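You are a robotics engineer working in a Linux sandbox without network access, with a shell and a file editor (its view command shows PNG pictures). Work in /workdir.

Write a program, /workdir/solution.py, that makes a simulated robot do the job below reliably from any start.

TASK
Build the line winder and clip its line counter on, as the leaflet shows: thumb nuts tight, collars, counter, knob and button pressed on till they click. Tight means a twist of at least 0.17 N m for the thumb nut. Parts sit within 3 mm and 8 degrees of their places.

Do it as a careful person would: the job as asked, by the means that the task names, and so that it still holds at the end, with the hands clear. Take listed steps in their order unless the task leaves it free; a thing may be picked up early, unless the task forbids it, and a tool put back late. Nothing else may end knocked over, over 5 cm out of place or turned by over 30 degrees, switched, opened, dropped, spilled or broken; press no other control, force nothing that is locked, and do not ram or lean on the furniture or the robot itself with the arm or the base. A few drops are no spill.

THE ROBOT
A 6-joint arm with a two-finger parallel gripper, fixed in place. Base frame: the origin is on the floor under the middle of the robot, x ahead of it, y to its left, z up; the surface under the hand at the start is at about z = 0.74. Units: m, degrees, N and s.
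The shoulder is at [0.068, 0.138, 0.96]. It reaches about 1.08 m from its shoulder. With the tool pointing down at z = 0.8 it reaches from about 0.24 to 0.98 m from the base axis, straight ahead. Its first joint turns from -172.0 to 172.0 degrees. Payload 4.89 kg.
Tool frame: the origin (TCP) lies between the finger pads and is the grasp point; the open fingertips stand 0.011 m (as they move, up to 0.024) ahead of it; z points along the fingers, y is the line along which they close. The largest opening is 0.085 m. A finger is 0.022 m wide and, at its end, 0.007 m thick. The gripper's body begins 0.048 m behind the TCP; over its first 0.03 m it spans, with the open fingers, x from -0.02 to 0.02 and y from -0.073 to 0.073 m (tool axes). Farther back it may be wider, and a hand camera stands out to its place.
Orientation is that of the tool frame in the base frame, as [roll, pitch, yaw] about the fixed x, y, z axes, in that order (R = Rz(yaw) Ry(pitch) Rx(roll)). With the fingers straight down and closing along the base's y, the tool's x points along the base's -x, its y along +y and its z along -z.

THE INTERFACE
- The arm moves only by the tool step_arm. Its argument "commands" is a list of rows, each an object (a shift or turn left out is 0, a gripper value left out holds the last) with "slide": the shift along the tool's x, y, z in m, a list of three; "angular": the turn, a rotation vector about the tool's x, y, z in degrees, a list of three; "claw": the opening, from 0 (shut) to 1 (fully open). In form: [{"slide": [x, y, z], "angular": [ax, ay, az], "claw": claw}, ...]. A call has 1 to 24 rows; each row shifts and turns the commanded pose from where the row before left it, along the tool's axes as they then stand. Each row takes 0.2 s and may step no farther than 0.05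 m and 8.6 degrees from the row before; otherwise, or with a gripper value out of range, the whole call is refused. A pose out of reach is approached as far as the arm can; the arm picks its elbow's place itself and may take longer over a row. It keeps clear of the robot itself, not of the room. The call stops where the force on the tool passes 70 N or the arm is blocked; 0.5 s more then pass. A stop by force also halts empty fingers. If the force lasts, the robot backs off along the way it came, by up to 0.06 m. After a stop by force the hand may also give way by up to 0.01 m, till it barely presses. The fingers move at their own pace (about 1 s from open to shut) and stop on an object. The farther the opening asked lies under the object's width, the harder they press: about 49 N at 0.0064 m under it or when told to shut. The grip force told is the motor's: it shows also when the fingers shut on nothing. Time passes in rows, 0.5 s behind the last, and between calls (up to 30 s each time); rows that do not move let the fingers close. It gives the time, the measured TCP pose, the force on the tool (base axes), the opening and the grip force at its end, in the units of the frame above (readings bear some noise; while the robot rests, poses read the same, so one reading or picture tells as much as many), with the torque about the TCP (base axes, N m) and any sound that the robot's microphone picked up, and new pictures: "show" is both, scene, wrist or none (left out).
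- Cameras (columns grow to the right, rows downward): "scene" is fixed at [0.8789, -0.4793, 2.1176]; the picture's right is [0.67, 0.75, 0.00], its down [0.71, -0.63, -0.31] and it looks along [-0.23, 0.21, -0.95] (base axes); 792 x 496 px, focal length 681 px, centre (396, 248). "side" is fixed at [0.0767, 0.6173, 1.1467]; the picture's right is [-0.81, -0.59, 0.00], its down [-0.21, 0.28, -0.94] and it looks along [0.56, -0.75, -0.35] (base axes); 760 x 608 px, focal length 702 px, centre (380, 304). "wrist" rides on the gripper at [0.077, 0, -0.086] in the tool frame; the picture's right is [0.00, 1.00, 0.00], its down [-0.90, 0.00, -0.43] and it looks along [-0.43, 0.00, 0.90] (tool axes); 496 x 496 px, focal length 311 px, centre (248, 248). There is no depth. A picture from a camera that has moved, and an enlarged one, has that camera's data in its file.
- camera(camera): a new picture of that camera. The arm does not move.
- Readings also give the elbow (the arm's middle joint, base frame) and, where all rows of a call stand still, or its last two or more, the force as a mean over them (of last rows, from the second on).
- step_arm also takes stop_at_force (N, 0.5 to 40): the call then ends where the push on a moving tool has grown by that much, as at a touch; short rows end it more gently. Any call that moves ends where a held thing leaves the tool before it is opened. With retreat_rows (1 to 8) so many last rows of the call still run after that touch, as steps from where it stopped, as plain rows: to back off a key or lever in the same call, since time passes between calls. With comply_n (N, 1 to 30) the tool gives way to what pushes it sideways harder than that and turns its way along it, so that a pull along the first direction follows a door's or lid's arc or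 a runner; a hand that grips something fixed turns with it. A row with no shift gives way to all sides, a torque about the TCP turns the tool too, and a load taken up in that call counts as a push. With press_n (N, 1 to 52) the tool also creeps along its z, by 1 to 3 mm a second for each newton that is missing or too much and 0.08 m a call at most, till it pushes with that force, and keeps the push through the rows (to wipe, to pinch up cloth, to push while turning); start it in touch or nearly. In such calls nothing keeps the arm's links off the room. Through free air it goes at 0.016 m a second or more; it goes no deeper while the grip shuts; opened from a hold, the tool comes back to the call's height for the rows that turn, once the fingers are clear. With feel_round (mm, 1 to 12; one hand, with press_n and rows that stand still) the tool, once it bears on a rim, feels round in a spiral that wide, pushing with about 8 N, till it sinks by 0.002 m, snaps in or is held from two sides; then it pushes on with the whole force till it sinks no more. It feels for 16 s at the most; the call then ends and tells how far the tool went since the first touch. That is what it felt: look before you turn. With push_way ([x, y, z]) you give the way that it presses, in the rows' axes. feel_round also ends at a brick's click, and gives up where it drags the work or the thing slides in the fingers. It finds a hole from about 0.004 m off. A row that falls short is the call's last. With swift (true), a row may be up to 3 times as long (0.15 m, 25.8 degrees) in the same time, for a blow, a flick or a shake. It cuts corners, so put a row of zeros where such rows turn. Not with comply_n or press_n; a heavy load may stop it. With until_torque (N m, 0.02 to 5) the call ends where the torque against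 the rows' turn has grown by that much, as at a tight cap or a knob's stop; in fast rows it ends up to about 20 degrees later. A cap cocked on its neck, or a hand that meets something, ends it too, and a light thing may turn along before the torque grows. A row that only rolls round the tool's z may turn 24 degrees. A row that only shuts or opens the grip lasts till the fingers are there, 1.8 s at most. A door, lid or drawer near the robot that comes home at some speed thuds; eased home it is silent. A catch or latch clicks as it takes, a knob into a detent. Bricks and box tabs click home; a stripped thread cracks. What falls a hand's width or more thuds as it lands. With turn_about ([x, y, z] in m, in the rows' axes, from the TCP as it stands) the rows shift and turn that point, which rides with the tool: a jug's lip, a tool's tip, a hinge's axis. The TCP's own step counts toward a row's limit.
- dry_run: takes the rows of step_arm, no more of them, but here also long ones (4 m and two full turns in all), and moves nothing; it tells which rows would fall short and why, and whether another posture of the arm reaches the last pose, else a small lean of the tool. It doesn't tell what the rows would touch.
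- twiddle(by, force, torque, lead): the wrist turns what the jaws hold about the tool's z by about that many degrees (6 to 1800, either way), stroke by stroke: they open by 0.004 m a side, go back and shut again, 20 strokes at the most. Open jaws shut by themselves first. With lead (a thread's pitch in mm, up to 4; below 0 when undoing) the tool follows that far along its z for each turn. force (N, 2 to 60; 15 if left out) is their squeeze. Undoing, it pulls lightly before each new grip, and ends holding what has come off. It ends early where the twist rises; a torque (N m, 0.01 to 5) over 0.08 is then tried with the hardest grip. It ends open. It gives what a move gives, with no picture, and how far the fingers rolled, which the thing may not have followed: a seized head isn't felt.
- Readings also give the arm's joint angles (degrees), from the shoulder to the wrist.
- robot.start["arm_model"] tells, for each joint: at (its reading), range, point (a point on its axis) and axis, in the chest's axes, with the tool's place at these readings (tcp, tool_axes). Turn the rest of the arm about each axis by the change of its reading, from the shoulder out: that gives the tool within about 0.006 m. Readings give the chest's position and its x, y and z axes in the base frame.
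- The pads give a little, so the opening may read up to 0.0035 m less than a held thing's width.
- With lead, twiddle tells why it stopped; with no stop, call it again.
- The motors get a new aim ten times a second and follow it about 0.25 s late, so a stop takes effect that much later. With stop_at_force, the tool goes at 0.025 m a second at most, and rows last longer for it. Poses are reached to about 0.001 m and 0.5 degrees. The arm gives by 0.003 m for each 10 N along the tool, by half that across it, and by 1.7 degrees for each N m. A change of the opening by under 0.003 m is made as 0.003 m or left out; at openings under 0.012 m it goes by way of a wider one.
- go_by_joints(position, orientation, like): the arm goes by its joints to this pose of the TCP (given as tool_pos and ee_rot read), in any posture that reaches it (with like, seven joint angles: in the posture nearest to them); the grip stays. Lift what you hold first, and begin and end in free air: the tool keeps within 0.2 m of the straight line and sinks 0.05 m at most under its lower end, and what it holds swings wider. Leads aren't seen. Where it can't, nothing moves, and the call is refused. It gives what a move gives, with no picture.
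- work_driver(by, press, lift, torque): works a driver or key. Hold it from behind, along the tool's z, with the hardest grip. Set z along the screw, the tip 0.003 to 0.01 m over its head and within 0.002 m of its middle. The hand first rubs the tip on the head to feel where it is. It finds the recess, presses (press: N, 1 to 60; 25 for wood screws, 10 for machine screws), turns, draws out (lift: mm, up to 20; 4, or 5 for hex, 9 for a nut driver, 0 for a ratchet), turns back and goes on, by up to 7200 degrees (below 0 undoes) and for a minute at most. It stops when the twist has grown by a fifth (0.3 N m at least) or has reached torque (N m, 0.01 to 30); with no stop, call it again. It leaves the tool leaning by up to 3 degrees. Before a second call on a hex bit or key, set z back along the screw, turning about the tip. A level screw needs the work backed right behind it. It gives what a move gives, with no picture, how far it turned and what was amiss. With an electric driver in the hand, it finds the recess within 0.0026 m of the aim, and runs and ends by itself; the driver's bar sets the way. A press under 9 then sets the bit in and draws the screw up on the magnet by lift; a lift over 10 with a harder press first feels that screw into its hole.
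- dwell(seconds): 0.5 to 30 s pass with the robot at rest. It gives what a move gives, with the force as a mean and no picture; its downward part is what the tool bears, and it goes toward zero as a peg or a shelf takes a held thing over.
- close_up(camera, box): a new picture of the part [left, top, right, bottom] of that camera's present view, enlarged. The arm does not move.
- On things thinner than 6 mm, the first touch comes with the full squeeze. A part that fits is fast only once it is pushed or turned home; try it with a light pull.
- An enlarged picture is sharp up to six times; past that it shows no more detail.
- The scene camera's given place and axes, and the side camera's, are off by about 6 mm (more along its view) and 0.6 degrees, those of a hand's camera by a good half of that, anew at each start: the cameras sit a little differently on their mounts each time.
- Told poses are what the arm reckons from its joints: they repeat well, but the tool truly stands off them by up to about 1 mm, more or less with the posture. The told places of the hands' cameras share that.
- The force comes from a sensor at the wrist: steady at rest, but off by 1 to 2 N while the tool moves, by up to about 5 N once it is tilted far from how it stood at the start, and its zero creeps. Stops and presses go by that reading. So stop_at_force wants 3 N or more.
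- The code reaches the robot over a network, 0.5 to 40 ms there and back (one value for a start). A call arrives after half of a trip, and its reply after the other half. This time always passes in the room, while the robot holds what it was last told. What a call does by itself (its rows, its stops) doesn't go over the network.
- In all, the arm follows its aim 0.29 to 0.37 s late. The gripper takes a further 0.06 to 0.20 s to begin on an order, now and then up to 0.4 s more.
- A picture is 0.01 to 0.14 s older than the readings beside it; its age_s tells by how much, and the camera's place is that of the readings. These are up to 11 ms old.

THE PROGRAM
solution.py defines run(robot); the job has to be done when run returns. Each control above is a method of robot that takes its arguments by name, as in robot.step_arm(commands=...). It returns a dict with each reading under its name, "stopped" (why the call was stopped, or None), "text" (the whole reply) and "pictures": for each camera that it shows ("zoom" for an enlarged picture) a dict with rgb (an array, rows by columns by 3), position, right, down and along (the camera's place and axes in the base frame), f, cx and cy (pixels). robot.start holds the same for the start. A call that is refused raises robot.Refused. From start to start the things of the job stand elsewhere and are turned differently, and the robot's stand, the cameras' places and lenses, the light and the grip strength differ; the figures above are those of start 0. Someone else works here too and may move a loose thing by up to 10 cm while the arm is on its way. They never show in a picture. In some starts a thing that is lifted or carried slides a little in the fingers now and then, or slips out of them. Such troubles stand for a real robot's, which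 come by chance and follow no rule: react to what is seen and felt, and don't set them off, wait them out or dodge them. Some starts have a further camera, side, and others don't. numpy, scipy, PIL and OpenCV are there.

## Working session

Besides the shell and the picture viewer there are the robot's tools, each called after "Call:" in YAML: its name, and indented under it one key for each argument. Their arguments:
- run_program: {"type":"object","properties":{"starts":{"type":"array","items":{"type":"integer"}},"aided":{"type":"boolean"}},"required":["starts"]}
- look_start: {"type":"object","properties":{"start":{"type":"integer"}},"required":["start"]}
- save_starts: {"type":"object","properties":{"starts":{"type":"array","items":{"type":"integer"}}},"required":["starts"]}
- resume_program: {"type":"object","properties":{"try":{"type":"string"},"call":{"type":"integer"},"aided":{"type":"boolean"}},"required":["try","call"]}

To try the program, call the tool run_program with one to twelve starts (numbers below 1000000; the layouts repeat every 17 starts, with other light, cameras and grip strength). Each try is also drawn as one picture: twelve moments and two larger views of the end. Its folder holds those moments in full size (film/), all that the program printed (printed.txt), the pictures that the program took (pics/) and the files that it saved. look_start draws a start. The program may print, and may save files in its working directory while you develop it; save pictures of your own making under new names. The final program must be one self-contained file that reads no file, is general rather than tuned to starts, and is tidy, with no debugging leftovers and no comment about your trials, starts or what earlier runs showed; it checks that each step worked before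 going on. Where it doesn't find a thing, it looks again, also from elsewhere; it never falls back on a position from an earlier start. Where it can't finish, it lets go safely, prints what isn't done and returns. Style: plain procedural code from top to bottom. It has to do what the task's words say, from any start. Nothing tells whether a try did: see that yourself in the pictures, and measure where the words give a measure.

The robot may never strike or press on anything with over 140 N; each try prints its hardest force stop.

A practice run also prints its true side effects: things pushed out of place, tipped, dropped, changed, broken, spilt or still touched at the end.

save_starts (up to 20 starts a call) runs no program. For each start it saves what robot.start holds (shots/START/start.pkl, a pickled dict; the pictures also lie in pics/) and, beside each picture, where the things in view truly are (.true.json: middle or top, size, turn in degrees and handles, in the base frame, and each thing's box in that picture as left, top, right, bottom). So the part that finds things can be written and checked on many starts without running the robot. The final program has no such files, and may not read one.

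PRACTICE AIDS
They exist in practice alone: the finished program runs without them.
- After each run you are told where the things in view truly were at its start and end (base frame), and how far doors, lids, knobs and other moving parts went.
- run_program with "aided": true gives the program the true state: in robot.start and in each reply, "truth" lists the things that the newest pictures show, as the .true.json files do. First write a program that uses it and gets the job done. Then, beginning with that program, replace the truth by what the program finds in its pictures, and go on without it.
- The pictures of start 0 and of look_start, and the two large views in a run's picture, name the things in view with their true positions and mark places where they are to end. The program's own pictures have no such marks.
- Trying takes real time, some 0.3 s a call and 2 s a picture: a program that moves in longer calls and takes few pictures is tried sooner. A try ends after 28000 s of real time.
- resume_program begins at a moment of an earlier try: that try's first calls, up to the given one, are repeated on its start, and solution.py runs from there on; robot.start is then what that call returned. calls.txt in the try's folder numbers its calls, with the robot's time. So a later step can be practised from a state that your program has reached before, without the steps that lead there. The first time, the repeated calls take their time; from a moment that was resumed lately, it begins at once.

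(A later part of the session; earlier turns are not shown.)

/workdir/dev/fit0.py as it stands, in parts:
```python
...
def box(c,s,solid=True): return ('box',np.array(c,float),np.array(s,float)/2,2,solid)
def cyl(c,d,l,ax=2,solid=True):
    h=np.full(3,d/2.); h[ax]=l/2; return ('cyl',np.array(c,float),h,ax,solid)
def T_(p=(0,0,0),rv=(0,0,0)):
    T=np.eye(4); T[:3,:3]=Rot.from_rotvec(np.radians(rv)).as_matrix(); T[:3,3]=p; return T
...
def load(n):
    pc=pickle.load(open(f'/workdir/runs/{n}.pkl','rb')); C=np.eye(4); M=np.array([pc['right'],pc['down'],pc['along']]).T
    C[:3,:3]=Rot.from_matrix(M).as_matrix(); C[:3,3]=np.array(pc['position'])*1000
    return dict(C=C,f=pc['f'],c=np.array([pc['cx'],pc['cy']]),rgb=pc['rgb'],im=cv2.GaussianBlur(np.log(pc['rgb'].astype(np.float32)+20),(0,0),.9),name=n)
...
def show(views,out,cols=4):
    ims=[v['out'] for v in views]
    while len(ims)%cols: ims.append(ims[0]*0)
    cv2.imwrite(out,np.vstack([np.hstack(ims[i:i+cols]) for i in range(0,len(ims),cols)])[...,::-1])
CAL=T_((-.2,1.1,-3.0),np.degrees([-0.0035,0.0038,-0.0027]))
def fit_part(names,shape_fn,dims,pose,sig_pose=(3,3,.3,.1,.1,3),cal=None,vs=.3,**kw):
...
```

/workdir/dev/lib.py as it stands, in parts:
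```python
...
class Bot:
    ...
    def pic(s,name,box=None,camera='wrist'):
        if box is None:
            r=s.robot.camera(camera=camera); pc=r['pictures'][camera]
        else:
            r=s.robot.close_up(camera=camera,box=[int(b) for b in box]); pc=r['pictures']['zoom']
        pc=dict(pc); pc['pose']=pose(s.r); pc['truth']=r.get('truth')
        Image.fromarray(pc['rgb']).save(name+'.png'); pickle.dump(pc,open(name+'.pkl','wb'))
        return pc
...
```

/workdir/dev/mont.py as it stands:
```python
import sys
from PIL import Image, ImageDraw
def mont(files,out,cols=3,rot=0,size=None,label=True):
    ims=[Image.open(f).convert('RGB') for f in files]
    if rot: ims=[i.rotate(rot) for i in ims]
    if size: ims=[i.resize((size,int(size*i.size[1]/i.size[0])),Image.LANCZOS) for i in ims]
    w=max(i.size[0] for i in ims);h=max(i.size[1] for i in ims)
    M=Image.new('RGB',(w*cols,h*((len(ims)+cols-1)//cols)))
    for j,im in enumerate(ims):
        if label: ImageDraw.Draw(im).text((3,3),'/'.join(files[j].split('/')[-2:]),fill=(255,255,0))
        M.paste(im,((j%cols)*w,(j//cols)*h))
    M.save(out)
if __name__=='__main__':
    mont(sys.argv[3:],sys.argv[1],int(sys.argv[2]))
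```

```bash
cd /workdir; R=runs/006_start0; python3 -c "
import sys; sys.path.insert(0,'dev')
from mont import mont
R='$R'
mont([f'{R}/{n}.png' for n in 'motor_180_50_0 motor_90_60_0 sock_180_50_0 stud_270_60_0 btn_180_80_0 btn_90_60_0 knob_180_80_0 knob_90_60_0 rail_a_0 nut_low_0 nut_low_1 btn_low_0'.split()],'m0.png',4,size=400)"
```

```text
(no output)
```

View /workdir/m0.png

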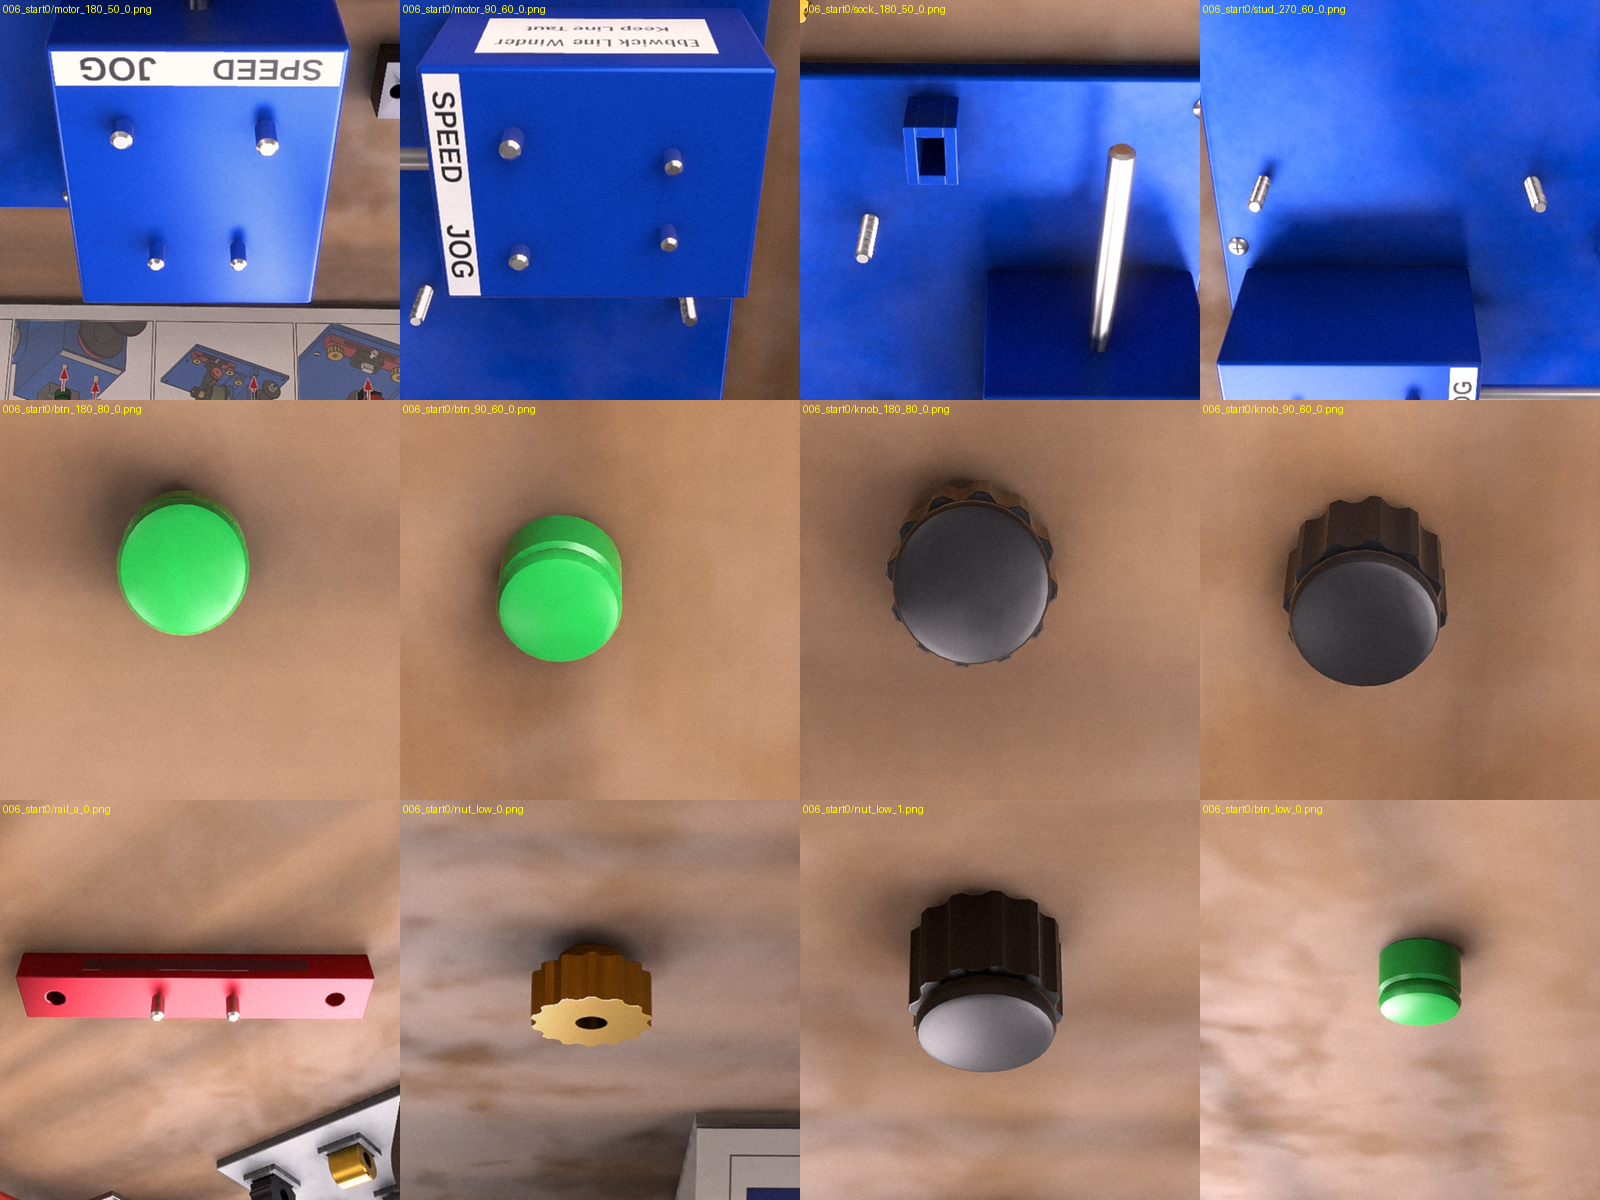

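```bash
cd /workdir; cat > dev/t5.py <<'EOF'
from fit0 import *
V=['180_80','180_50','270_60','90_60']
N=lambda o,k=0,vv=V:[f'006_start0/{o}_{v}_{k}' for v in vv]
def base(L,W,H,mx,my,ml,mw,mh,sy,sz,st,ux,uy,uh,rx,ry,rh,kx,ky,by,kh,bh,px,py,ph,ox,oy,ol,ow,oh,il,iw,kd,bd,pd,sd,lx,lw,ll):
    return [box((0,0,H/2),(W,L,H)),box((mx,my,(mh+H)/2),(ml,mw,mh-H)),box((lx,my,mh-.05),(lw,ll,.1),False),cyl(((st+mx-ml/2)/2,sy,sz),7.8,mx-ml/2-st,0)]+[cyl((ux+s*56,uy,(uh+H)/2),sd,uh-H) for s in(-1,1)]+[cyl((rx,ry+s*53,(rh+H)/2),sd,rh-H) for s in(-1,1)]+[cyl((kx,ky,(kh+mh)/2),kd,kh-mh),cyl((kx,by,(bh+mh)/2),bd,bh-mh)]+[cyl((px,py+s*13,(ph+mh)/2),pd,ph-mh) for s in(-1,1)]+[box((ox,oy,(oh+H)/2),(ol,ow,oh-H)),box((ox,oy,(oh+H)/2),(il,iw,oh-H),False)]
v=fit_part(N('motor')+N('sock')+N('stud')+N('rstud'),base,dict(L=297,W=193,H=10,mx=37.5,my=105.5,ml=98,mw=79,mh=70,sy=105.3,sz=47.5,st=-95.5,ux=19.9,uy=22.4,uh=30,rx=-71.7,ry=-79.5,rh=35.5,kx=13.5,ky=125,by=85,kh=80,bh=77.5,px=59.5,py=105.5,ph=78.5,ox=-78.3,oy=48.3,ol=22.8,ow=16.7,oh=27.5,il=14.4,iw=8.5,kd=6,bd=6,pd=5,sd=6,lx=-5.5,lw=10,ll=76),(572.8,-80.5,740,0,0,0),sig_pose=(.1,.1,.05,.03,.03,.5),sp=1.5,ranges=(2,1.2,.8,.6,.6))
v=[v[i] for i in(1,3,5,14)]
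def knob(D,H,d,h1,h2): return [cyl((0,0,H/2),D,H),cyl((0,0,(h1+h2)/2),d,h2-h1)]
kw=dict(sp=1,ranges=(2,1.5,1,.6,.5))
import sys; sys.path.insert(0,'.'); import lib
L=lambda n: pickle.load(open(f'/workdir/runs/006_start0/{n}.pkl','rb'))
pb=lib.tri([(L('btn_180_80_0'),(183*1.24,168*1.24)),(L('btn_90_60_0'),(159*1.24,208*1.24))])*1000; pk=lib.tri([(L('knob_180_80_0'),(171*1.24,185*1.24)),(L('knob_90_60_0'),(165*1.24,224*1.24))])*1000; print(pb,pk)
v+=fit_part(N('knob')+['006_start0/nut_low_1'],knob,dict(D=21,H=13.5,d=20,h1=15,h2=18),(pk[0],pk[1],740,0,0,0),**kw)[3:]
v+=fit_part(N('btn',0,V[:1]+V[2:])+['006_start0/btn_low_0'],knob,dict(D=17,H=8.5,d=17,h1=10,h2=13),(pb[0],pb[1],740,0,0,0),**kw)[2:]
def nut(D,hd,H,b,bd): return [cyl((0,0,(H+b)/2),D,H-b),cyl((0,0,H/2),hd,H,2,False),cyl((0,0,b/2),bd,b)]
fit_part(['006_start0/nut_low_0','004_start0/nut_180_45_0','004_start0/nut_180_90_0','004_start0/nut_90_60_0'],nut,dict(D=23,hd=6.4,H=14.5,b=4.5,bd=14),(642,-300.7,740,0,0,0),**kw)
show(v,'../m0.png')
v=load('006_start0/rail_a_0'); T=np.linalg.inv(T_((440.4,-479,740),(0,0,-129.75)))@v['C']@CAL
for uv in [(83,160),(307,162),(82,170),(308,171)]:
    d=T[:3,:3]@np.r_[(np.array(uv)*1.24-v['c'])/v['f'],1]; y=11*np.sign(T[1,3]); print(T[:3,3]+d*(y-T[1,3])/d[1])
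EOF
cd dev; time python3 t5.py
```

```text
{'L': 297.55, 'W': 193.56, 'H': 10.31, 'mx': 37.88, 'my': 105.1, 'ml': 97.47, 'mw': 79.28, 'mh': 71.44, 'sy': 105.15, 'sz': 47.49, 'st': -95.43, 'ux': 19.58, 'uy': 22.19, 'uh': 28.98, 'rx': -72.45, 'ry': -79.95, 'rh': 34.74, 'kx': 13.35, 'ky': 124.16, 'by': 84.15, 'kh': 80.18, 'bh': 77.17, 'px': 59.38, 'py': 105.18, 'ph': 79.31, 'ox': -78.46, 'oy': 48.17, 'ol': 22.63, 'ow': 16.76, 'oh': 27.29, 'il': 14.64, 'iw': 8.61, 'kd': 6.13, 'bd': 6.15, 'pd': 5.05, 'sd': 6.28, 'lx': -5.67, 'lw': 10.36, 'll': 76.25} [572.86 -80.16 739.89  -0.01   0.1    0.03] 0.46649504867403907
[364.95 -81.06 746.71] [ 543.2  -298.5   750.92]
{'D': 21.34, 'H': 14.11, 'd': 19.48, 'h1': 14.67, 'h2': 16.45} [ 543.36 -298.08  739.74    0.01    0.25   -4.05] 0.19293963541630202
{'D': 16.45, 'H': 9.31, 'd': 15.94, 'h1': 9.0, 'h2': 12.17} [365.53 -80.81 739.85   0.07  -0.16   0.04] 0.41202889958722144
{'D': 24.42, 'hd': 6.48, 'H': 14.74, 'b': 5.15, 'bd': 12.99} [ 641.85 -300.73  740.     -0.     -0.     -0.15] 0.27282686330192063
[ 42.47 -11.     4.37]
[-41.69 -11.     4.76]
[ 42.04 -11.     9.95]
[-41.43 -11.     9.77]
real	1m0.225s
user	1m5.302s
sys	0m0.378s
```

View /workdir/m0.png

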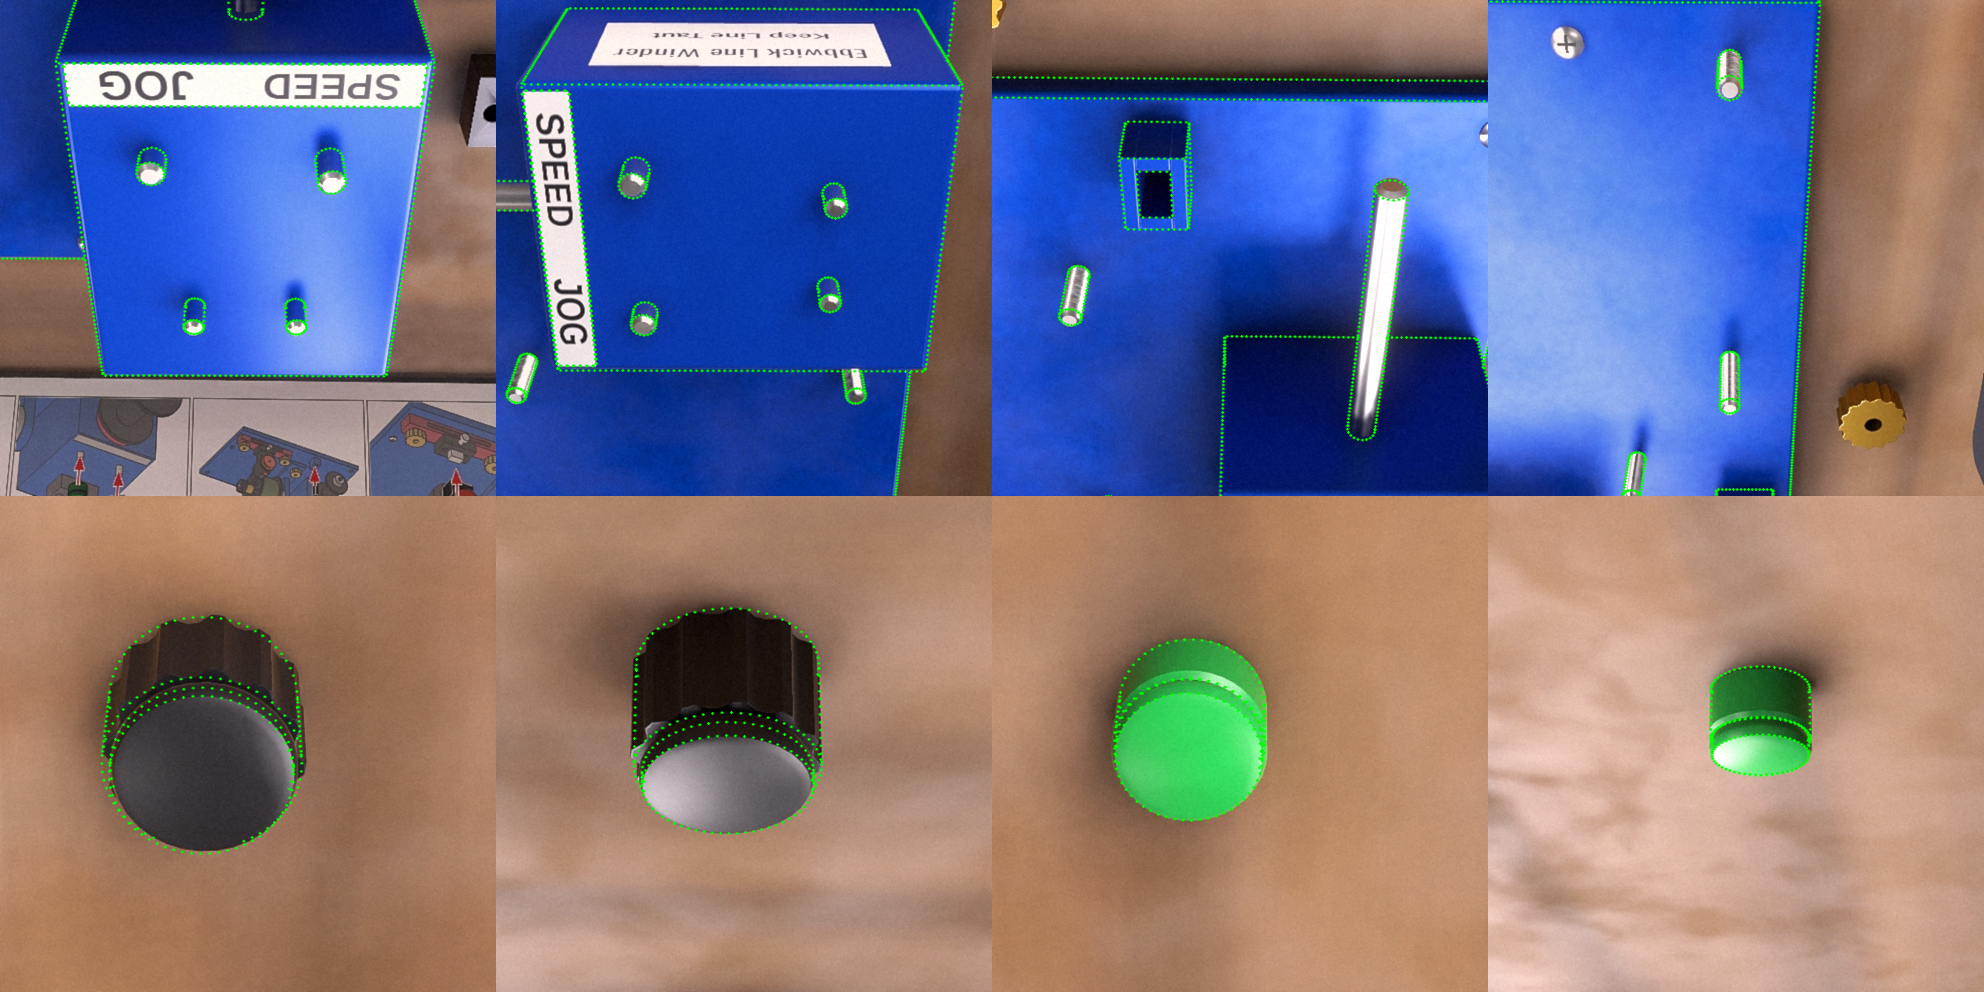

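```bash
mkdir -p /workdir/src; cd /workdir/src; cat > a_geometry.py <<'EOF'
"""Build the line winder as its leaflet shows.

Lengths are in mm and angles in degrees; poses are 4x4 matrices in the robot's base frame. Every part is a
small model of boxes and rods. The models are fitted to the edges in the hand camera's pictures, and they
serve to check each grip and each way of the hand for clearance.
"""
import itertools

import cv2
import numpy as np
from scipy.spatial.transform import Rotation

X, Y, Z = np.eye(3)
SOLID, MARK, BULK = "solid", "mark", "bulk"  # body with edges, edges alone (holes, labels), body alone


class Stuck(Exception):
    """A step cannot be finished."""


# ---------------------------------------------------------------- geometry

def shift(x=0.0, y=0.0, z=0.0):
    pose = np.eye(4)
    pose[:3, 3] = x, y, z
    return pose


def turn(axis, angle=1.0):
    pose = np.eye(4)
    pose[:3, :3] = cv2.Rodrigues(np.radians(angle) * np.asarray(axis, float))[0]
    return pose


def frame(origin, x_axis, z_axis):
    pose = shift(*origin)
    pose[:3, :3] = np.array([x_axis, np.cross(z_axis, x_axis), z_axis]).T
    return pose


def inv(pose):
    return np.linalg.inv(pose)


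def carry(pose, points):
    return np.asarray(points, float) @ pose[:3, :3].T + pose[:3, 3]


def moved(pose, step):
    return shift(*step) @ pose


def norm(vector):
    return float(np.linalg.norm(vector))


def unit(vector):
    return np.asarray(vector, float) / max(norm(vector), 1e-9)


def rotation_of(pose):
    return Rotation.from_matrix(pose[:3, :3]).as_rotvec(degrees=True)


def angle_between(a, b):
    return float(np.degrees(np.arccos(np.clip(unit(a) @ unit(b), -1, 1))))


def apart(a, b):
    """Distance and angle between two poses."""
    return norm(a[:3, 3] - b[:3, 3]), norm(rotation_of(inv(a) @ b))


def nudged(pose, twist, pivot):
    """The pose shifted by twist[:3] and turned by twist[3:] about a pivot, all in the pivot frame's axes."""
    return pivot @ shift(*twist[:3]) @ turn(twist[3:]) @ inv(pivot) @ pose


def box(centre, size, role=SOLID):
    return None, np.array(centre, float), np.array(size, float) / 2, role


def rod(centre, diameter, length, axis=2, role=SOLID):
    half = np.full(3, diameter / 2)
    half[axis] = length / 2
    return axis, np.array(centre, float), half, role


def placed(shape, offset):
    return [(axis, centre + offset, half, role) for axis, centre, half, role in shape]


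def bounds(shape):
    return (np.min([centre - half for _, centre, half, _ in shape], axis=0),
            np.max([centre + half for _, centre, half, _ in shape], axis=0))


def spread(half, spacing):
    count = max(1, int(2 * half / spacing))
    return ((np.arange(count) + 0.5) / count * 2 - 1) * half


def outline(shape, eye, spacing):
    """Points along the edges and the contours of a shape as seen from eye, and their directions."""
    points, directions, axes = [], [], np.eye(3)
    for axis, centre, half, role in shape:
        if role == BULK:
            continue
        lines = []
        if axis is None:
            for a in range(3):
                i, j = (a + 1) % 3, (a + 2) % 3
                lines += [(a, s * half[i] * axes[i] + t * half[j] * axes[j]) for s in (-1, 1) for t in (-1, 1)]
        else:
            i, j = (axis + 1) % 3, (axis + 2) % 3
            around = spread(np.pi, min(spacing / half[i], 0.5))[:, None]
            for end in (-1, 1):
                points.append(centre + half[i] * (np.cos(around) * axes[i] + np.sin(around) * axes[j])
                              + end * half[axis] * axes[axis])
                directions.append(np.cos(around) * axes[j] - np.sin(around) * axes[i])
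            sight = eye - centre
            facing = np.arctan2(sight[j], sight[i])
            grazing = np.arccos(min(1.0, half[i] / max(np.hypot(sight[i], sight[j]), 1e-6)))
            lines += [(axis, half[i] * (np.cos(a) * axes[i] + np.sin(a) * axes[j]))
                      for a in (facing - grazing, facing + grazing)]
        for a, offset in lines:
            if 2 * half[a] > spacing:
                along = spread(half[a], spacing)[:, None]
                points.append(centre + offset + along * axes[a])
                directions.append(np.ones_like(along) * axes[a])
    return np.vstack(points), np.vstack(directions)


def skin(shape, spacing):
    """Points all over the surface of a shape."""
    points = []
    for axis, centre, half, role in shape:
        if role == MARK:
            continue
        ticks = [np.linspace(-1, 1, int(np.ceil(2 * h / spacing)) + 1) for h in half]
        cube = np.stack(np.meshgrid(*ticks), -1).reshape(-1, 3)
        cube = cube[np.abs(cube).max(1) > 0.999]
        if axis is not None:
            ring = [(axis + 1) % 3, (axis + 2) % 3]
            cube[:, ring] *= (np.abs(cube[:, ring]).max(1) / (np.linalg.norm(cube[:, ring], axis=1) + 1e-9))[:, None]
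        points.append(centre + cube * half)
    return np.vstack(points)


def distance_to(shape, points):
    """Signed distance of each point from a shape."""
    nearest = np.full(len(points), np.inf)
    for axis, centre, half, role in shape:
        if role == MARK:
            continue
        offset = np.abs(points - centre)
        if axis is None:
            out = offset - half
        else:
            i, j = (axis + 1) % 3, (axis + 2) % 3
            out = np.stack([np.hypot(offset[:, i], offset[:, j]) - half[i], offset[:, axis] - half[axis]], 1)
        nearest = np.minimum(nearest, np.linalg.norm(np.maximum(out, 0), axis=1) + np.minimum(out.max(1), 0))
    return nearest


def hidden(bodies, points, eye, swell=-0.3):
    """Which of the points one of the (pose, shape) bodies hides from eye."""
    covered = np.zeros(len(points), bool)
    for pose, shape in bodies:
        back = inv(pose)
        start = carry(back, points)
        way = carry(back, eye) - start
        way[np.abs(way) < 1e-9] = 1e-9
        for axis, centre, half, role in shape:
            if role == MARK:
                continue
            origin, half = start - centre, half + swell
            first, second = (-half - origin) / way, (half - origin) / way
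            enter, leave = np.minimum(first, second).max(1), np.maximum(first, second).min(1)
            if axis is not None:
                ring = [(axis + 1) % 3, (axis + 2) % 3]
                a, b = (way[:, ring] ** 2).sum(1), (origin[:, ring] * way[:, ring]).sum(1)
                root = np.sqrt(np.maximum(b * b - a * ((origin[:, ring] ** 2).sum(1) - half[ring[0]] ** 2), 0))
                enter, leave = np.maximum(enter, (-b - root) / a), np.minimum(leave, (root - b) / a)
            covered |= (leave > np.maximum(enter, 0)) & (enter < 1)
    return covered


EOF
cat > b_parts.py <<'EOF'
# ---------------------------------------------------------------- the parts
# The base's frame lies on the bench under the middle of its plate: x to the back, y to the motor's side.
# Upright parts have their origin under their foot, round ones in the middle, with their bore along y.

def ring(diameter, length):
    return [rod((0, 0, 0), diameter, length, 1), rod((0, 0, 0), 8.7, length, 1, MARK)]


def spool(diameter, core, flange):
    return ([rod((0, side * (53.8 - flange) / 2, 0), diameter, flange, 1) for side in (-1, 1)]
            + [rod((0, 0, 0), core, 53.8 - 2 * flange, 1), rod((0, 0, 0), 8.7, 53.8, 1, MARK)])


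def pin(x, y, diameter, foot, top, role=SOLID):
    return rod((x, y, (foot + top) / 2), diameter, top - foot, 2, role)


SHAPES = {
    "base": [box((0, 0, 5), (193.6, 297.6, 10)), box((37.9, 105.1, 40.8), (97.5, 79.4, 61.6)),
             box((-5.7, 105.1, 71.6), (10.3, 76.2, 0.1), MARK), rod((-53.2, 105.1, 47.6), 7.9, 84.6, 0),
             pin(-36.4, 22.2, 6.1, 10, 29.1), pin(75.6, 22.2, 6.1, 10, 29.1),
             pin(-72.4, -27, 6.1, 10, 34.9), pin(-72.4, -133, 6.1, 10, 34.9),
             pin(13.4, 124.1, 6.1, 71.6, 80.2), pin(13.4, 84.1, 6.1, 71.6, 77.3),
             pin(59.4, 92.1, 5, 71.6, 79.4), pin(59.4, 118.1, 5, 71.6, 79.4),
             box((-78.4, 48.2, 18.7), (22.6, 16.7, 17.4)), box((-78.4, 48.2, 18.7), (14.6, 8.6, 17.4), MARK)],
    "axle upright": [box((0, 0, 3.9), (143.6, 35.6, 7.8)), box((0, 0, 32.9), (31.7, 11.4, 50.2)),
                     rod((0, 0, 57.9), 31.7, 11.4, 1), rod((0, -62.1, 57.9), 7.8, 112.8, 1),
                     pin(-56, 0, 6.8, 0, 7.8, MARK), pin(56, 0, 6.8, 0, 7.8, MARK)],
    "thumb nut": [pin(0, 0, 23.3, 5, 14.5), pin(0, 0, 13, 0, 5), pin(0, 0, 6.5, 0, 14.5, MARK)],
    "brake hub": ring(43.7, 11.5),
    "felt washer": ring(35.4, 7.9),
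    "braid spool": spool(89.2, 74, 4.9),
    "brass spacer": ring(19.7, 17.5),
    "axle collar": ring(26.8, 13.8),
    "drive disc": ring(45.5, 9.8),
    "take-up spool": spool(55.2, 21.9, 3.9),
    "shaft collar": ring(22.8, 13.9),
    "counter rail": [box((0, 0, 6.8), (21.7, 131.7, 13.6)), pin(0, -53, 6.8, 0, 13.6, MARK),
                     pin(0, 53, 6.8, 0, 13.6, MARK), pin(0, -14, 5, 13.6, 22.4), pin(0, 14, 5, 13.6, 22.4)],
    "counter shoe": [box((0, 0, 5.85), (25.7, 41.7, 11.7)), box((0, 0, 16.5), (9.6, 15.6, 9.6)),
                     pin(0, -14, 5.9, 0, 11.7, MARK), pin(0, 14, 5.9, 0, 11.7, MARK),
                     rod((-17.6, 0, 5.8), 4.6, 9.4, 0), rod((-25, 0, 5.8), 10.5, 5.5, 0)],
    "line counter": [box((0, 0, 5.5), (22.4, 28.4, 11)), box((0, 0, 16.1), (22.2, 28.3, 10.2)),
                     rod((5, 0, 33), 35.6, 36, 0), rod((-14, 0, 33), 33.4, 1.6, 0), rod((-22.1, 0, 33), 33.4, 1.6, 0),
                     rod((-18, 0, 33), 23, 8, 0, BULK), box((-5.9, 0, 52.9), (8, 8, 6)),
                     box((10.2, 0, 50.2), (23.6, 9, 3)), box((0, 0, 5), (10.8, 16.6, 10), MARK)],
    "tool block": [box((0, 0, 6.85), (23.7, 37.7, 13.7)), pin(0, 0, 11.8, 13.6, 13.7, MARK),
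                   pin(0, -13, 5.8, 0, 13.7, MARK), pin(0, 13, 5.8, 0, 13.7, MARK)],
    "line guide": [box((0, 0, 23.9), (13.8, 7.9, 47.8)), rod((0, 0, 55.5), 18.5, 2.4, 1)],
    "speed knob": [pin(0, 0, 21.2, 0, 13.4), pin(0, 0, 19.5, 13.4, 16.4)],
    "jog button": [pin(0, 0, 16.3, 0, 9), pin(0, 0, 16, 9, 12.1)],
    "axle rack": [box((0, 0, 2.9), (137.6, 185, 5.8)), box((0, 0, 7), (112, 160, 4), BULK)],
    "shaft rack": [box((0, 0, 2.9), (95.6, 169.6, 5.8)), box((71, -5, 2.9), (46.5, 40, 5.8)),
                   box((81, -5, 13), (23, 17, 14))],
    "leaflet": [box((0, 0, 145), (3, 410, 290))],
}


EOF
cat > c_arm.py <<'EOF'
# ---------------------------------------------------------------- the arm and the hand

OPEN = 85.0
CAMERA = frame((77, 0, -86), Y, (-0.4306, 0, 0.9025))  # the hand camera in the tool's frame
state = {}   # the robot, its last reply, the commanded pose, what the hand holds, the calibration
things = {}  # name -> pose of all that has been found


def kind_of(name):
    return name.rstrip(" 0123456789")


def shape_of(name):
    return SHAPES[kind_of(name)]


def bodies(but=()):
    return [(pose, shape_of(name)) for name, pose in things.items() if name not in but]


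def tip_length(opening):
    """How far the fingertips stand ahead of the TCP: the fingers swing forward as they close."""
    return float(np.sqrt(57.5 ** 2 - (opening / 2 - 5.7) ** 2) - 33)


def hand_bodies(opening):
    """The fingers with their links, the gripper's body and the camera, in the tool's frame."""
    tip, half = tip_length(opening), opening / 2
    swing = np.radians(46) * (1 - opening / OPEN)
    knuckle = (30.6 + 31.5 * np.cos(swing) + 3.8 * np.sin(swing), -83.5 + 31.5 * np.sin(swing) - 3.8 * np.cos(swing))
    links = [((13.2, -77.5), (half + 7.5, tip - 44.5), 39), ((half + 7.5, tip - 44.5), (half + 25.5, tip - 51), 28),
             ((half + 25.5, tip - 51), knuckle, 28)]
    fingers, rest = [], []
    for side in (-1, 1):
        fingers.append((np.eye(4), [box((0, side * (half + 3.6), tip - 19), (22, 7.2, 38)),
                                    box((0, side * (half + 10), tip - 21), (16, 6, 34))]))
        for (y0, z0), (y1, z1), width in links:
            a, b = np.array([0, side * y0, z0]), np.array([0, side * y1, z1])
            rest.append((frame((a + b) / 2, X, unit(b - a)), [box((0, 0, 0), (width, 12, norm(b - a) + 10))]))
    rest.append((np.eye(4), [box((0, 0, -80), (40, 84, 34)), rod((0, 0, -155), 78, 120),
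                             box((-48, 0, -103), (22, 28, 40))]))
    rest.append((CAMERA, [box((0, 0, -16), (30, 30, 30))]))
    return fingers + rest


def hand_points(opening):
    key = round(opening)
    if key not in state["hands"]:
        state["hands"][key] = np.vstack([carry(pose, skin(shape, 4.5 if n < 2 else 11))
                                         for n, (pose, shape) in enumerate(hand_bodies(key))])
    return state["hands"][key]


def measure_arm(start):
    """The arm's dimensions, from the points and axes of its joints."""
    model = start["arm_model"]
    point, across = np.array(model["point"]) * 1000, np.array(model["axis"][1])
    flat = point - np.outer((point - point[0]) @ across, across)
    state["arm"] = dict(root=np.array(start["chest position"]) * 1000 + point[0],
                        side=(point[6] - point[0]) @ across, upper=norm(flat[3] - flat[1]),
                        fore=norm(flat[4] - flat[3]), wrist=norm(flat[6, :2] - flat[4, :2]),
                        hand=(flat[4, 2] - model["tcp"][2] * 1000))


def posture(pose):
    """How the arm, elbow up, stands for a tool pose: the elbow's bend, the wrist's roll, points along its links."""
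    arm, z = state["arm"], pose[:3, 2]
    wrist = pose[:3, 3] - arm["hand"] * z - arm["root"]
    heading = np.arctan2(wrist[1], wrist[0]) - np.arcsin(min(1.0, arm["side"] / max(norm(wrist[:2]), 1.0)))
    out = np.array([np.cos(heading), np.sin(heading), 0])
    across = np.array([-out[1], out[0], 0])
    link = unit(np.cross(z, across))
    joint = wrist - arm["wrist"] * link - arm["side"] * across
    span = norm(joint)
    bend = np.arccos(np.clip((span ** 2 - arm["upper"] ** 2 - arm["fore"] ** 2) / (2 * arm["upper"] * arm["fore"]), -1, 1))
    rise = np.arctan2(joint[2], joint @ out) + np.arctan2(arm["fore"] * np.sin(bend), arm["upper"] + arm["fore"] * np.cos(bend))
    elbow = arm["upper"] * (np.cos(rise) * out + np.sin(rise) * Z)
    chain = [wrist + 50 * z, wrist, wrist - 50 * link, wrist - arm["wrist"] * link, joint + 60 * across, joint]
    chain += [joint + (elbow - joint) * part for part in (0.2, 0.4, 0.6)]
    roll = np.degrees(np.arctan2(np.cross(-link, pose[:3, 0]) @ z, -link @ pose[:3, 0]))
    return np.degrees(bend), roll, np.array(chain) + arm["root"]


def reachable(pose, spare=0.0):
    bend, roll, _ = posture(pose)
    return 10 + spare <= bend <= 157 - spare / 4 and abs(roll) <= 172 - spare and pose[2, 2] < -0.4


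def rolled(position, pointing, roll):
    """The tool pose at a position, pointing a given way, with the wrist at a given roll."""
    pose = frame(position, unit(np.cross(Y, pointing)), unit(pointing))
    return pose @ turn(Z, roll - posture(pose)[1])


def outward(position):
    return unit((np.asarray(position) - state["arm"]["root"]) * (1, 1, 0))


def clearance(points, but=(), far=40.0):
    """The least distance of the points from the bench and from the things on it."""
    least = min(far, points[:, 2].min() - state["bench"])
    for pose, shape in bodies(but):
        local = carry(inv(pose), points)
        low, high = bounds(shape)
        near = local[((local > low - far) & (local < high + far)).all(1)]
        if len(near):
            least = min(least, distance_to(shape, near).min())
    return least


def room(pose, opening, but=(), load=None):
    """The clearance of the hand, the arm's links and a load (points in the tool's frame) at a tool pose."""
    points = hand_points(opening) if load is None else np.vstack([hand_points(opening), load])
    return min(clearance(carry(pose, points), but), clearance(posture(pose)[2], but, 105) - 65)


def note(reply):
    state["reply"] = reply
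    return reply


def tool():
    reply = state["reply"]
    pose = shift(*np.array(reply["tool_pos"]) * 1000)
    pose[:3, :3] = Rotation.from_euler("xyz", reply["ee_rot"], degrees=True).as_matrix()
    return pose


def opening():
    return state["reply"]["grip_width"] * 1000


def force():
    return np.array(state["reply"]["force"])


def follow(poses, stride=45.0, **options):
    """Lead the commanded pose through the given ones. Tells whether the arm got through without a stop."""
    rows = []
    for pose in poses:
        step = inv(state["aim"]) @ pose
        swing = rotation_of(step)
        count = int(max(1, np.ceil(norm(step[:3, 3]) / stride), np.ceil(norm(swing) / 8.3)))
        rows += [{"slide": (turn(swing, -n / count)[:3, :3] @ step[:3, 3] / count / 1000).tolist(),
                  "angular": (swing / count).tolist()} for n in range(count)]
        state["aim"] = pose
    for first in range(0, len(rows), 24):
        if note(state["robot"].step_arm(commands=rows[first:first + 24], **options))["stopped"]:
            state["aim"] = tool()
            return False
    return True


def set_fingers(width):
    row = {"claw": float(np.clip(width / OPEN, 0, 1))}
    note(state["robot"].step_arm(commands=[row]))


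def blend(start, end):
    """Poses on an arc about the arm's first joint, with the wrist rolling within its range."""
    root = state["arm"]["root"]
    ends = []
    for pose in (start, end):
        x, y, z = pose[:3, 3] - root
        heading = np.degrees(np.arctan2(y, x))
        ends.append(np.r_[heading, np.hypot(x, y), z, posture(pose)[1], turn(Z, -heading)[:3, :3] @ pose[:3, 2]])
    change = np.abs(ends[1] - ends[0])
    count = int(max(1, np.ceil(max(apart(start, end)[0] / 35, (change[0] + change[3]) / 7.5, norm(change[4:]) * 9))))
    poses = []
    for part in np.arange(1, count) / count:
        heading, radius, z, roll, *pointing = ends[0] + part * (ends[1] - ends[0])
        swing = turn(Z, heading)
        poses.append(rolled(root + carry(swing, (radius, 0, z)), carry(swing, pointing), roll))
    return poses + [end]


def raised(pose, height, inward):
    """The pose lifted to a height over the bench and drawn in, or pushed out, until the arm reaches it."""
    position = np.r_[pose[:2, 3], max(pose[2, 3], state["bench"] + height)]
    roll = np.clip(posture(pose)[1], -168, 168)
    if norm((position - state["arm"]["root"])[:2]) > 450:
        position = position - inward * outward(position)
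    for _ in range(40):
        lifted = rolled(position, pose[:3, 2], roll)
        bend = posture(lifted)[0]
        if 20 <= bend <= 152:
            break
        position = position + outward(position) * (10 if bend > 90 else -10)
    return lifted


def route(start, end, width):
    """The first of a few ever higher ways between two tool poses that keeps clear; else the roomiest."""
    but, load = (), None
    if state["held"]:
        but, load = (state["held"],), carry(state["grip"], skin(shape_of(state["held"]), 9))
    wanted = min(25, room(start, width, but, load) - 3, room(end, width, but, load) - 3)
    ways = [[start, end]] if apart(start, end)[0] < 120 else []
    ways += [[start, raised(start, height, inward), raised(end, height, inward), end]
             for height, inward in ((170, 0), (230, 0), (230, 90), (320, 0), (320, 150))]
    best = -np.inf, None
    for stops in ways:
        poses = [pose for a, b in zip(stops, stops[1:]) if max(apart(a, b)) > 0.01 for pose in blend(a, b)] or [end]
        least = min(room(pose, width, but, load) if reachable(pose, -3) else -100 for pose in poses)
        if least >= wanted:
            return poses
        best = max(best, (least, poses), key=lambda way: way[0])
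    if best[0] < min(3, wanted):
        raise Stuck("no clear way for the hand")
    return best[1]


def travel(end):
    if not follow(route(state["aim"], end, opening())):
        raise Stuck("the arm was stopped on its way: " + str(state["reply"]["stopped"]))
    off, askew = apart(tool(), end)
    if off > 1.5 or askew > 1:
        state["aim"] = tool()
        follow([end])


EOF
cat > d_vision.py <<'EOF'
# ---------------------------------------------------------------- seeing

def as_view(picture, on_hand=True):
    """A picture with its camera's pose, prepared for finding edges."""
    told = shift(*np.array(picture["position"]) * 1000)
    told[:3, :3] = Rotation.from_matrix(np.array([picture["right"], picture["down"], picture["along"]]).T).as_matrix()
    rgb = np.asarray(picture["rgb"], np.float32)
    tones = cv2.GaussianBlur(np.log(rgb + 25), (0, 0), 0.9)
    grain = float(np.median(np.linalg.norm(np.gradient(tones, axis=1), axis=2)))
    hand = [(tool() @ pose, shape) for pose, shape in hand_bodies(opening())[:-1]] if on_hand else []
    return dict(told=told, pose=told @ state["lens"] if on_hand else told, f=picture["f"], rgb=rgb, tones=tones,
                centre=np.array([picture["cx"], picture["cy"]]) - 0.5, grain=grain, hand=hand)


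def pixels(view, points):
    local = carry(inv(view["pose"]), points)
    return view["centre"] + view["f"] * local[..., :2] / np.maximum(local[..., 2:], 1.0)


def rays(view, spots):
    flat = (np.asarray(spots, float) - view["centre"]) / view["f"]
    return np.concatenate([flat, np.ones_like(flat[..., :1])], -1) @ view["pose"][:3, :3].T


def on_level(view, spots, height):
    way, eye = rays(view, spots), view["pose"][:3, 3]
    return eye + way * (height - eye[2]) / np.minimum(way[..., 2:], -1e-3)


def photo(points=None):
    """A picture from the hand camera: the whole view, or enlarged to the given points."""
    robot = state["robot"]
    if points is not None:
        spots = pixels(dict(state["wrist"], pose=tool() @ CAMERA), points)
        size = 2 * state["wrist"]["centre"][0] + 1
        low, high = np.clip(spots.min(0), 0, size), np.clip(spots.max(0), 0, size)
        half = int(max((high - low).max() / 2 + 8, size / 12 + 1))
        if half < 0.45 * size:
            u, v = np.clip((low + high) / 2, half, size - half).astype(int).tolist()
            return as_view(robot.close_up(camera="wrist", box=[u - half, v - half, u + half, v + half])["pictures"]["zoom"])
    return as_view(robot.camera(camera="wrist")["pictures"]["wrist"])


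def corners(shape, pose, margin=0.0):
    low, high = bounds(shape)
    return carry(pose, list(itertools.product(*zip(low - margin, high + margin))))


def visible_edges(shape, pose, view, blockers, spacing=4.0):
    """The model's edge points that the view shows: where they are, their pixels, their normals in the picture."""
    eye = view["pose"][:3, 3]
    scale = view["f"] / max(norm(pose[:3, 3] - eye), 60)
    points, directions = outline(shape, carry(inv(pose), eye), max(0.7, spacing / scale))
    points, ahead = carry(pose, points), carry(pose, points + 0.05 * directions)
    spots = pixels(view, points)
    along = pixels(view, ahead) - spots
    length = np.linalg.norm(along, axis=1)
    keep = (spots > 3).all(1) & (spots < np.array(view["rgb"].shape[1::-1]) - 4).all(1) & (length > 0.005 * scale)
    keep[keep] = ~hidden([(pose, shape)] + blockers, points[keep], eye)
    keep[keep] = ~hidden(view["hand"], points[keep], eye, 0.6)
    return points[keep], spots[keep], (along[keep] / length[keep, None])[:, ::-1] * (1, -1)


def edge_strength(view, slope):
    return np.clip((slope - 1.5 * view["grain"]) / (0.035 + view["grain"]), 0, 1)


def edge_matches(shape, pose, view, blockers, reach):
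    """For each visible edge point the picture's edges beside it: their offsets in mm and their strengths."""
    points, spots, normals = visible_edges(shape, pose, view, blockers)
    if len(points) < 8:
        return None
    sight = points - view["pose"][:3, 3]
    pixel_size = (sight @ view["pose"][:3, 2])[:, None] / view["f"]
    steps = np.arange(-1 - (span := int(max(4, reach / np.median(pixel_size)))), span + 2)
    tangents, profile = normals[:, ::-1] * (1, -1), 0
    for aside in (-1.5, 0, 1.5):
        grid = ((spots + aside * tangents)[:, None] + normals[:, None] * steps[:, None]).astype(np.float32)
        profile += cv2.remap(view["tones"], grid[..., 0], grid[..., 1], cv2.INTER_LINEAR,
                             borderMode=cv2.BORDER_REPLICATE) / 3
    slope = np.linalg.norm(np.gradient(profile, axis=1), axis=2)
    before, at, after = slope[:, :-2], slope[:, 1:-1], slope[:, 2:]
    peak = (at > before) & (at >= after)
    offsets = steps[1:-1] + peak * 0.5 * (before - after) / np.minimum(before - 2 * at + after, -1e-6)
    strength = peak * edge_strength(view, at) * np.sqrt(at / (at.max(1, keepdims=True) + 1e-9))
    planes = np.cross(rays(view, spots), rays(view, spots + tangents))
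    planes /= np.linalg.norm(planes, axis=1, keepdims=True)
    per_pixel = ((rays(view, spots + normals) - rays(view, spots)) * planes).sum(1, keepdims=True) * view["f"] * pixel_size
    return dict(points=points, planes=planes, offsets=offsets * per_pixel, strength=strength,
                pixel=float(np.median(pixel_size)))


def leverage(match, pivot):
    """How each edge point moves across its edge for a shift and a turn about the pivot frame."""
    planes = match["planes"] @ pivot[:3, :3]
    return np.hstack([planes, np.radians(np.cross(carry(inv(pivot), match["points"]), planes))])


def solve_edges(matches, levers, so_far, slack, reach):
    """The step that brings the edge points onto picture edges, held back by a prior; and the share that fits."""
    step, prior = np.zeros(len(slack)), np.diag(1 / np.square(slack))
    for width in np.array([0.6, 0.45, 0.35, 0.25, 0.2]) * reach:
        normal, pull, fits = prior.copy(), -prior @ so_far, []
        for match, lever in zip(matches, levers):
            blur = max(width, 0.7 * match["pixel"])
            miss = match["offsets"] - (lever @ step)[:, None]
            likely = match["strength"] * np.exp(-0.5 * (miss / blur) ** 2)
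            fits.append((match["strength"] * (np.abs(miss) < max(0.45, 1.1 * match["pixel"]))).max(1))
            likely = likely / (likely.sum(1, keepdims=True) + 0.15) / (6 * blur ** 2)
            normal += (lever * likely.sum(1, keepdims=True)).T @ lever
            pull += lever.T @ (likely * match["offsets"]).sum(1)
        step = np.linalg.solve(normal, pull)
    return step, float(np.concatenate(fits).mean())


def refine(shape, pose, views, slack, blockers=(), pivot=None, reaches=(3, 1.8, 1.1, 0.8)):
    """Fit a model's pose to the views. slack: how far it may be off along and about the pivot frame's axes."""
    pivot = shift(*pose[:3, 3]) if pivot is None else pivot
    twist, fit = np.zeros(6), 0.0
    for reach in reaches:
        matches = [edge_matches(shape, nudged(pose, twist, pivot), view, list(blockers), reach) for view in views]
        matches = [match for match in matches if match]
        if not matches:
            return pose, 0.0
        levers = [leverage(match, pivot @ shift(*twist[:3])) for match in matches]
        step, fit = solve_edges(matches, levers, twist, np.array(slack, float), reach)
        twist = twist + step
    return nudged(pose, twist, pivot), fit


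def edge_maps(view, shrink):
    """The strength of the picture's edges in each of eight directions, at a coarser scale."""
    if shrink not in view.setdefault("maps", {}):
        tones = cv2.resize(view["tones"], None, fx=1 / shrink, fy=1 / shrink, interpolation=cv2.INTER_AREA)
        down, right = np.gradient(tones, axis=(0, 1))
        maps = []
        for angle in np.arange(8) * np.pi / 8:
            c, s = float(np.cos(angle)), float(np.sin(angle))
            slope = np.linalg.norm(c * right + s * down, axis=2) - np.linalg.norm(c * down - s * right, axis=2)
            maps.append(cv2.GaussianBlur(np.clip(slope / (0.07 + 0.01 * shrink), 0, 1), (0, 0), 0.8))
        view["maps"][shrink] = np.array(maps)
    return view["maps"][shrink]


def search(shape, poses, view, radius, blockers=(), plane=(X, Y), count=3):
    """The best few of the poses, each shifted in a plane by up to radius, by how well their edges show."""
    scale = view["f"] / norm(poses[0][:3, 3] - view["pose"][:3, 3])
    grain = max(radius / 14, norm(np.subtract(*bounds(shape))) / 70, 0.8, 1 / scale)
    shrink = max(1, round(grain * scale * 0.9))
    maps = edge_maps(view, shrink)
    ticks = np.arange(-int(radius / grain), int(radius / grain) + 1) * grain
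    shifts = np.array([a * plane[0] + b * plane[1] for a in ticks for b in ticks if np.hypot(a, b) <= radius])
    results = []
    for pose in poses:
        points, _, normals = visible_edges(shape, pose, view, list(blockers), 2.5 * shrink)
        if len(points) < 8:
            continue
        every = len(points) // 130 + 1
        points, normals = points[::every], normals[::every]
        layer = np.round(np.arctan2(normals[:, 1], normals[:, 0]) * 8 / np.pi).astype(int) % 8
        spots = ((pixels(view, points + shifts[:, None]) + 0.5) / shrink).astype(int)
        u, v = np.clip(spots[..., 0], 0, maps.shape[2] - 1), np.clip(spots[..., 1], 0, maps.shape[1] - 1)
        scores = (maps[layer, v, u] * ((u == spots[..., 0]) & (v == spots[..., 1]))).mean(1)
        results.append((scores.max(), moved(pose, shifts[scores.argmax()])))
    best = []
    for _, pose in sorted(results, key=lambda result: -result[0]):
        if all(apart(pose, other)[0] > 6 or apart(pose, other)[1] > 20 for other in best):
            best.append(pose)
        if len(best) == count:
            break
    return best


def silhouette(view, solids, swell=0.0):
    """The pixels that the (pose, shape) bodies cover."""
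    mask = np.zeros(view["rgb"].shape[:2], np.uint8)
    back = inv(view["pose"])
    for pose, shape in solids:
        for axis, centre, half, role in shape:
            if role != MARK:
                points = carry(pose, skin([(axis, centre, half + swell, role)], half.max() / 3))
                points = points[carry(back, points)[:, 2] > 15]
                if len(points) > 2:
                    cv2.fillConvexPoly(mask, cv2.convexHull(np.round(pixels(view, points)).astype(np.int32)), 1)
    return mask > 0


EOF
cd /workdir; python3 - <<'EOF'
import pickle,numpy as np,cv2
# blue-ness in the start pictures
ims=[]
for i in range(17):
    s=pickle.load(open(f'shots/{i}/start.pkl','rb')); rgb=s['pictures']['scene']['rgb'].astype(np.float32)
    L=np.log(cv2.GaussianBlur(rgb,(0,0),1)+12); b=L[...,2]-L[...,0]
    ims.append(cv2.resize(np.clip(b*140,0,255).astype(np.uint8),None,fx=.4,fy=.4,interpolation=cv2.INTER_AREA))
ims+=[ims[0]*0]*3
cv2.imwrite('m0.png',np.vstack([np.hstack(ims[i:i+5]) for i in range(0,20,5)]))
EOF
```

```text
(no output)
```

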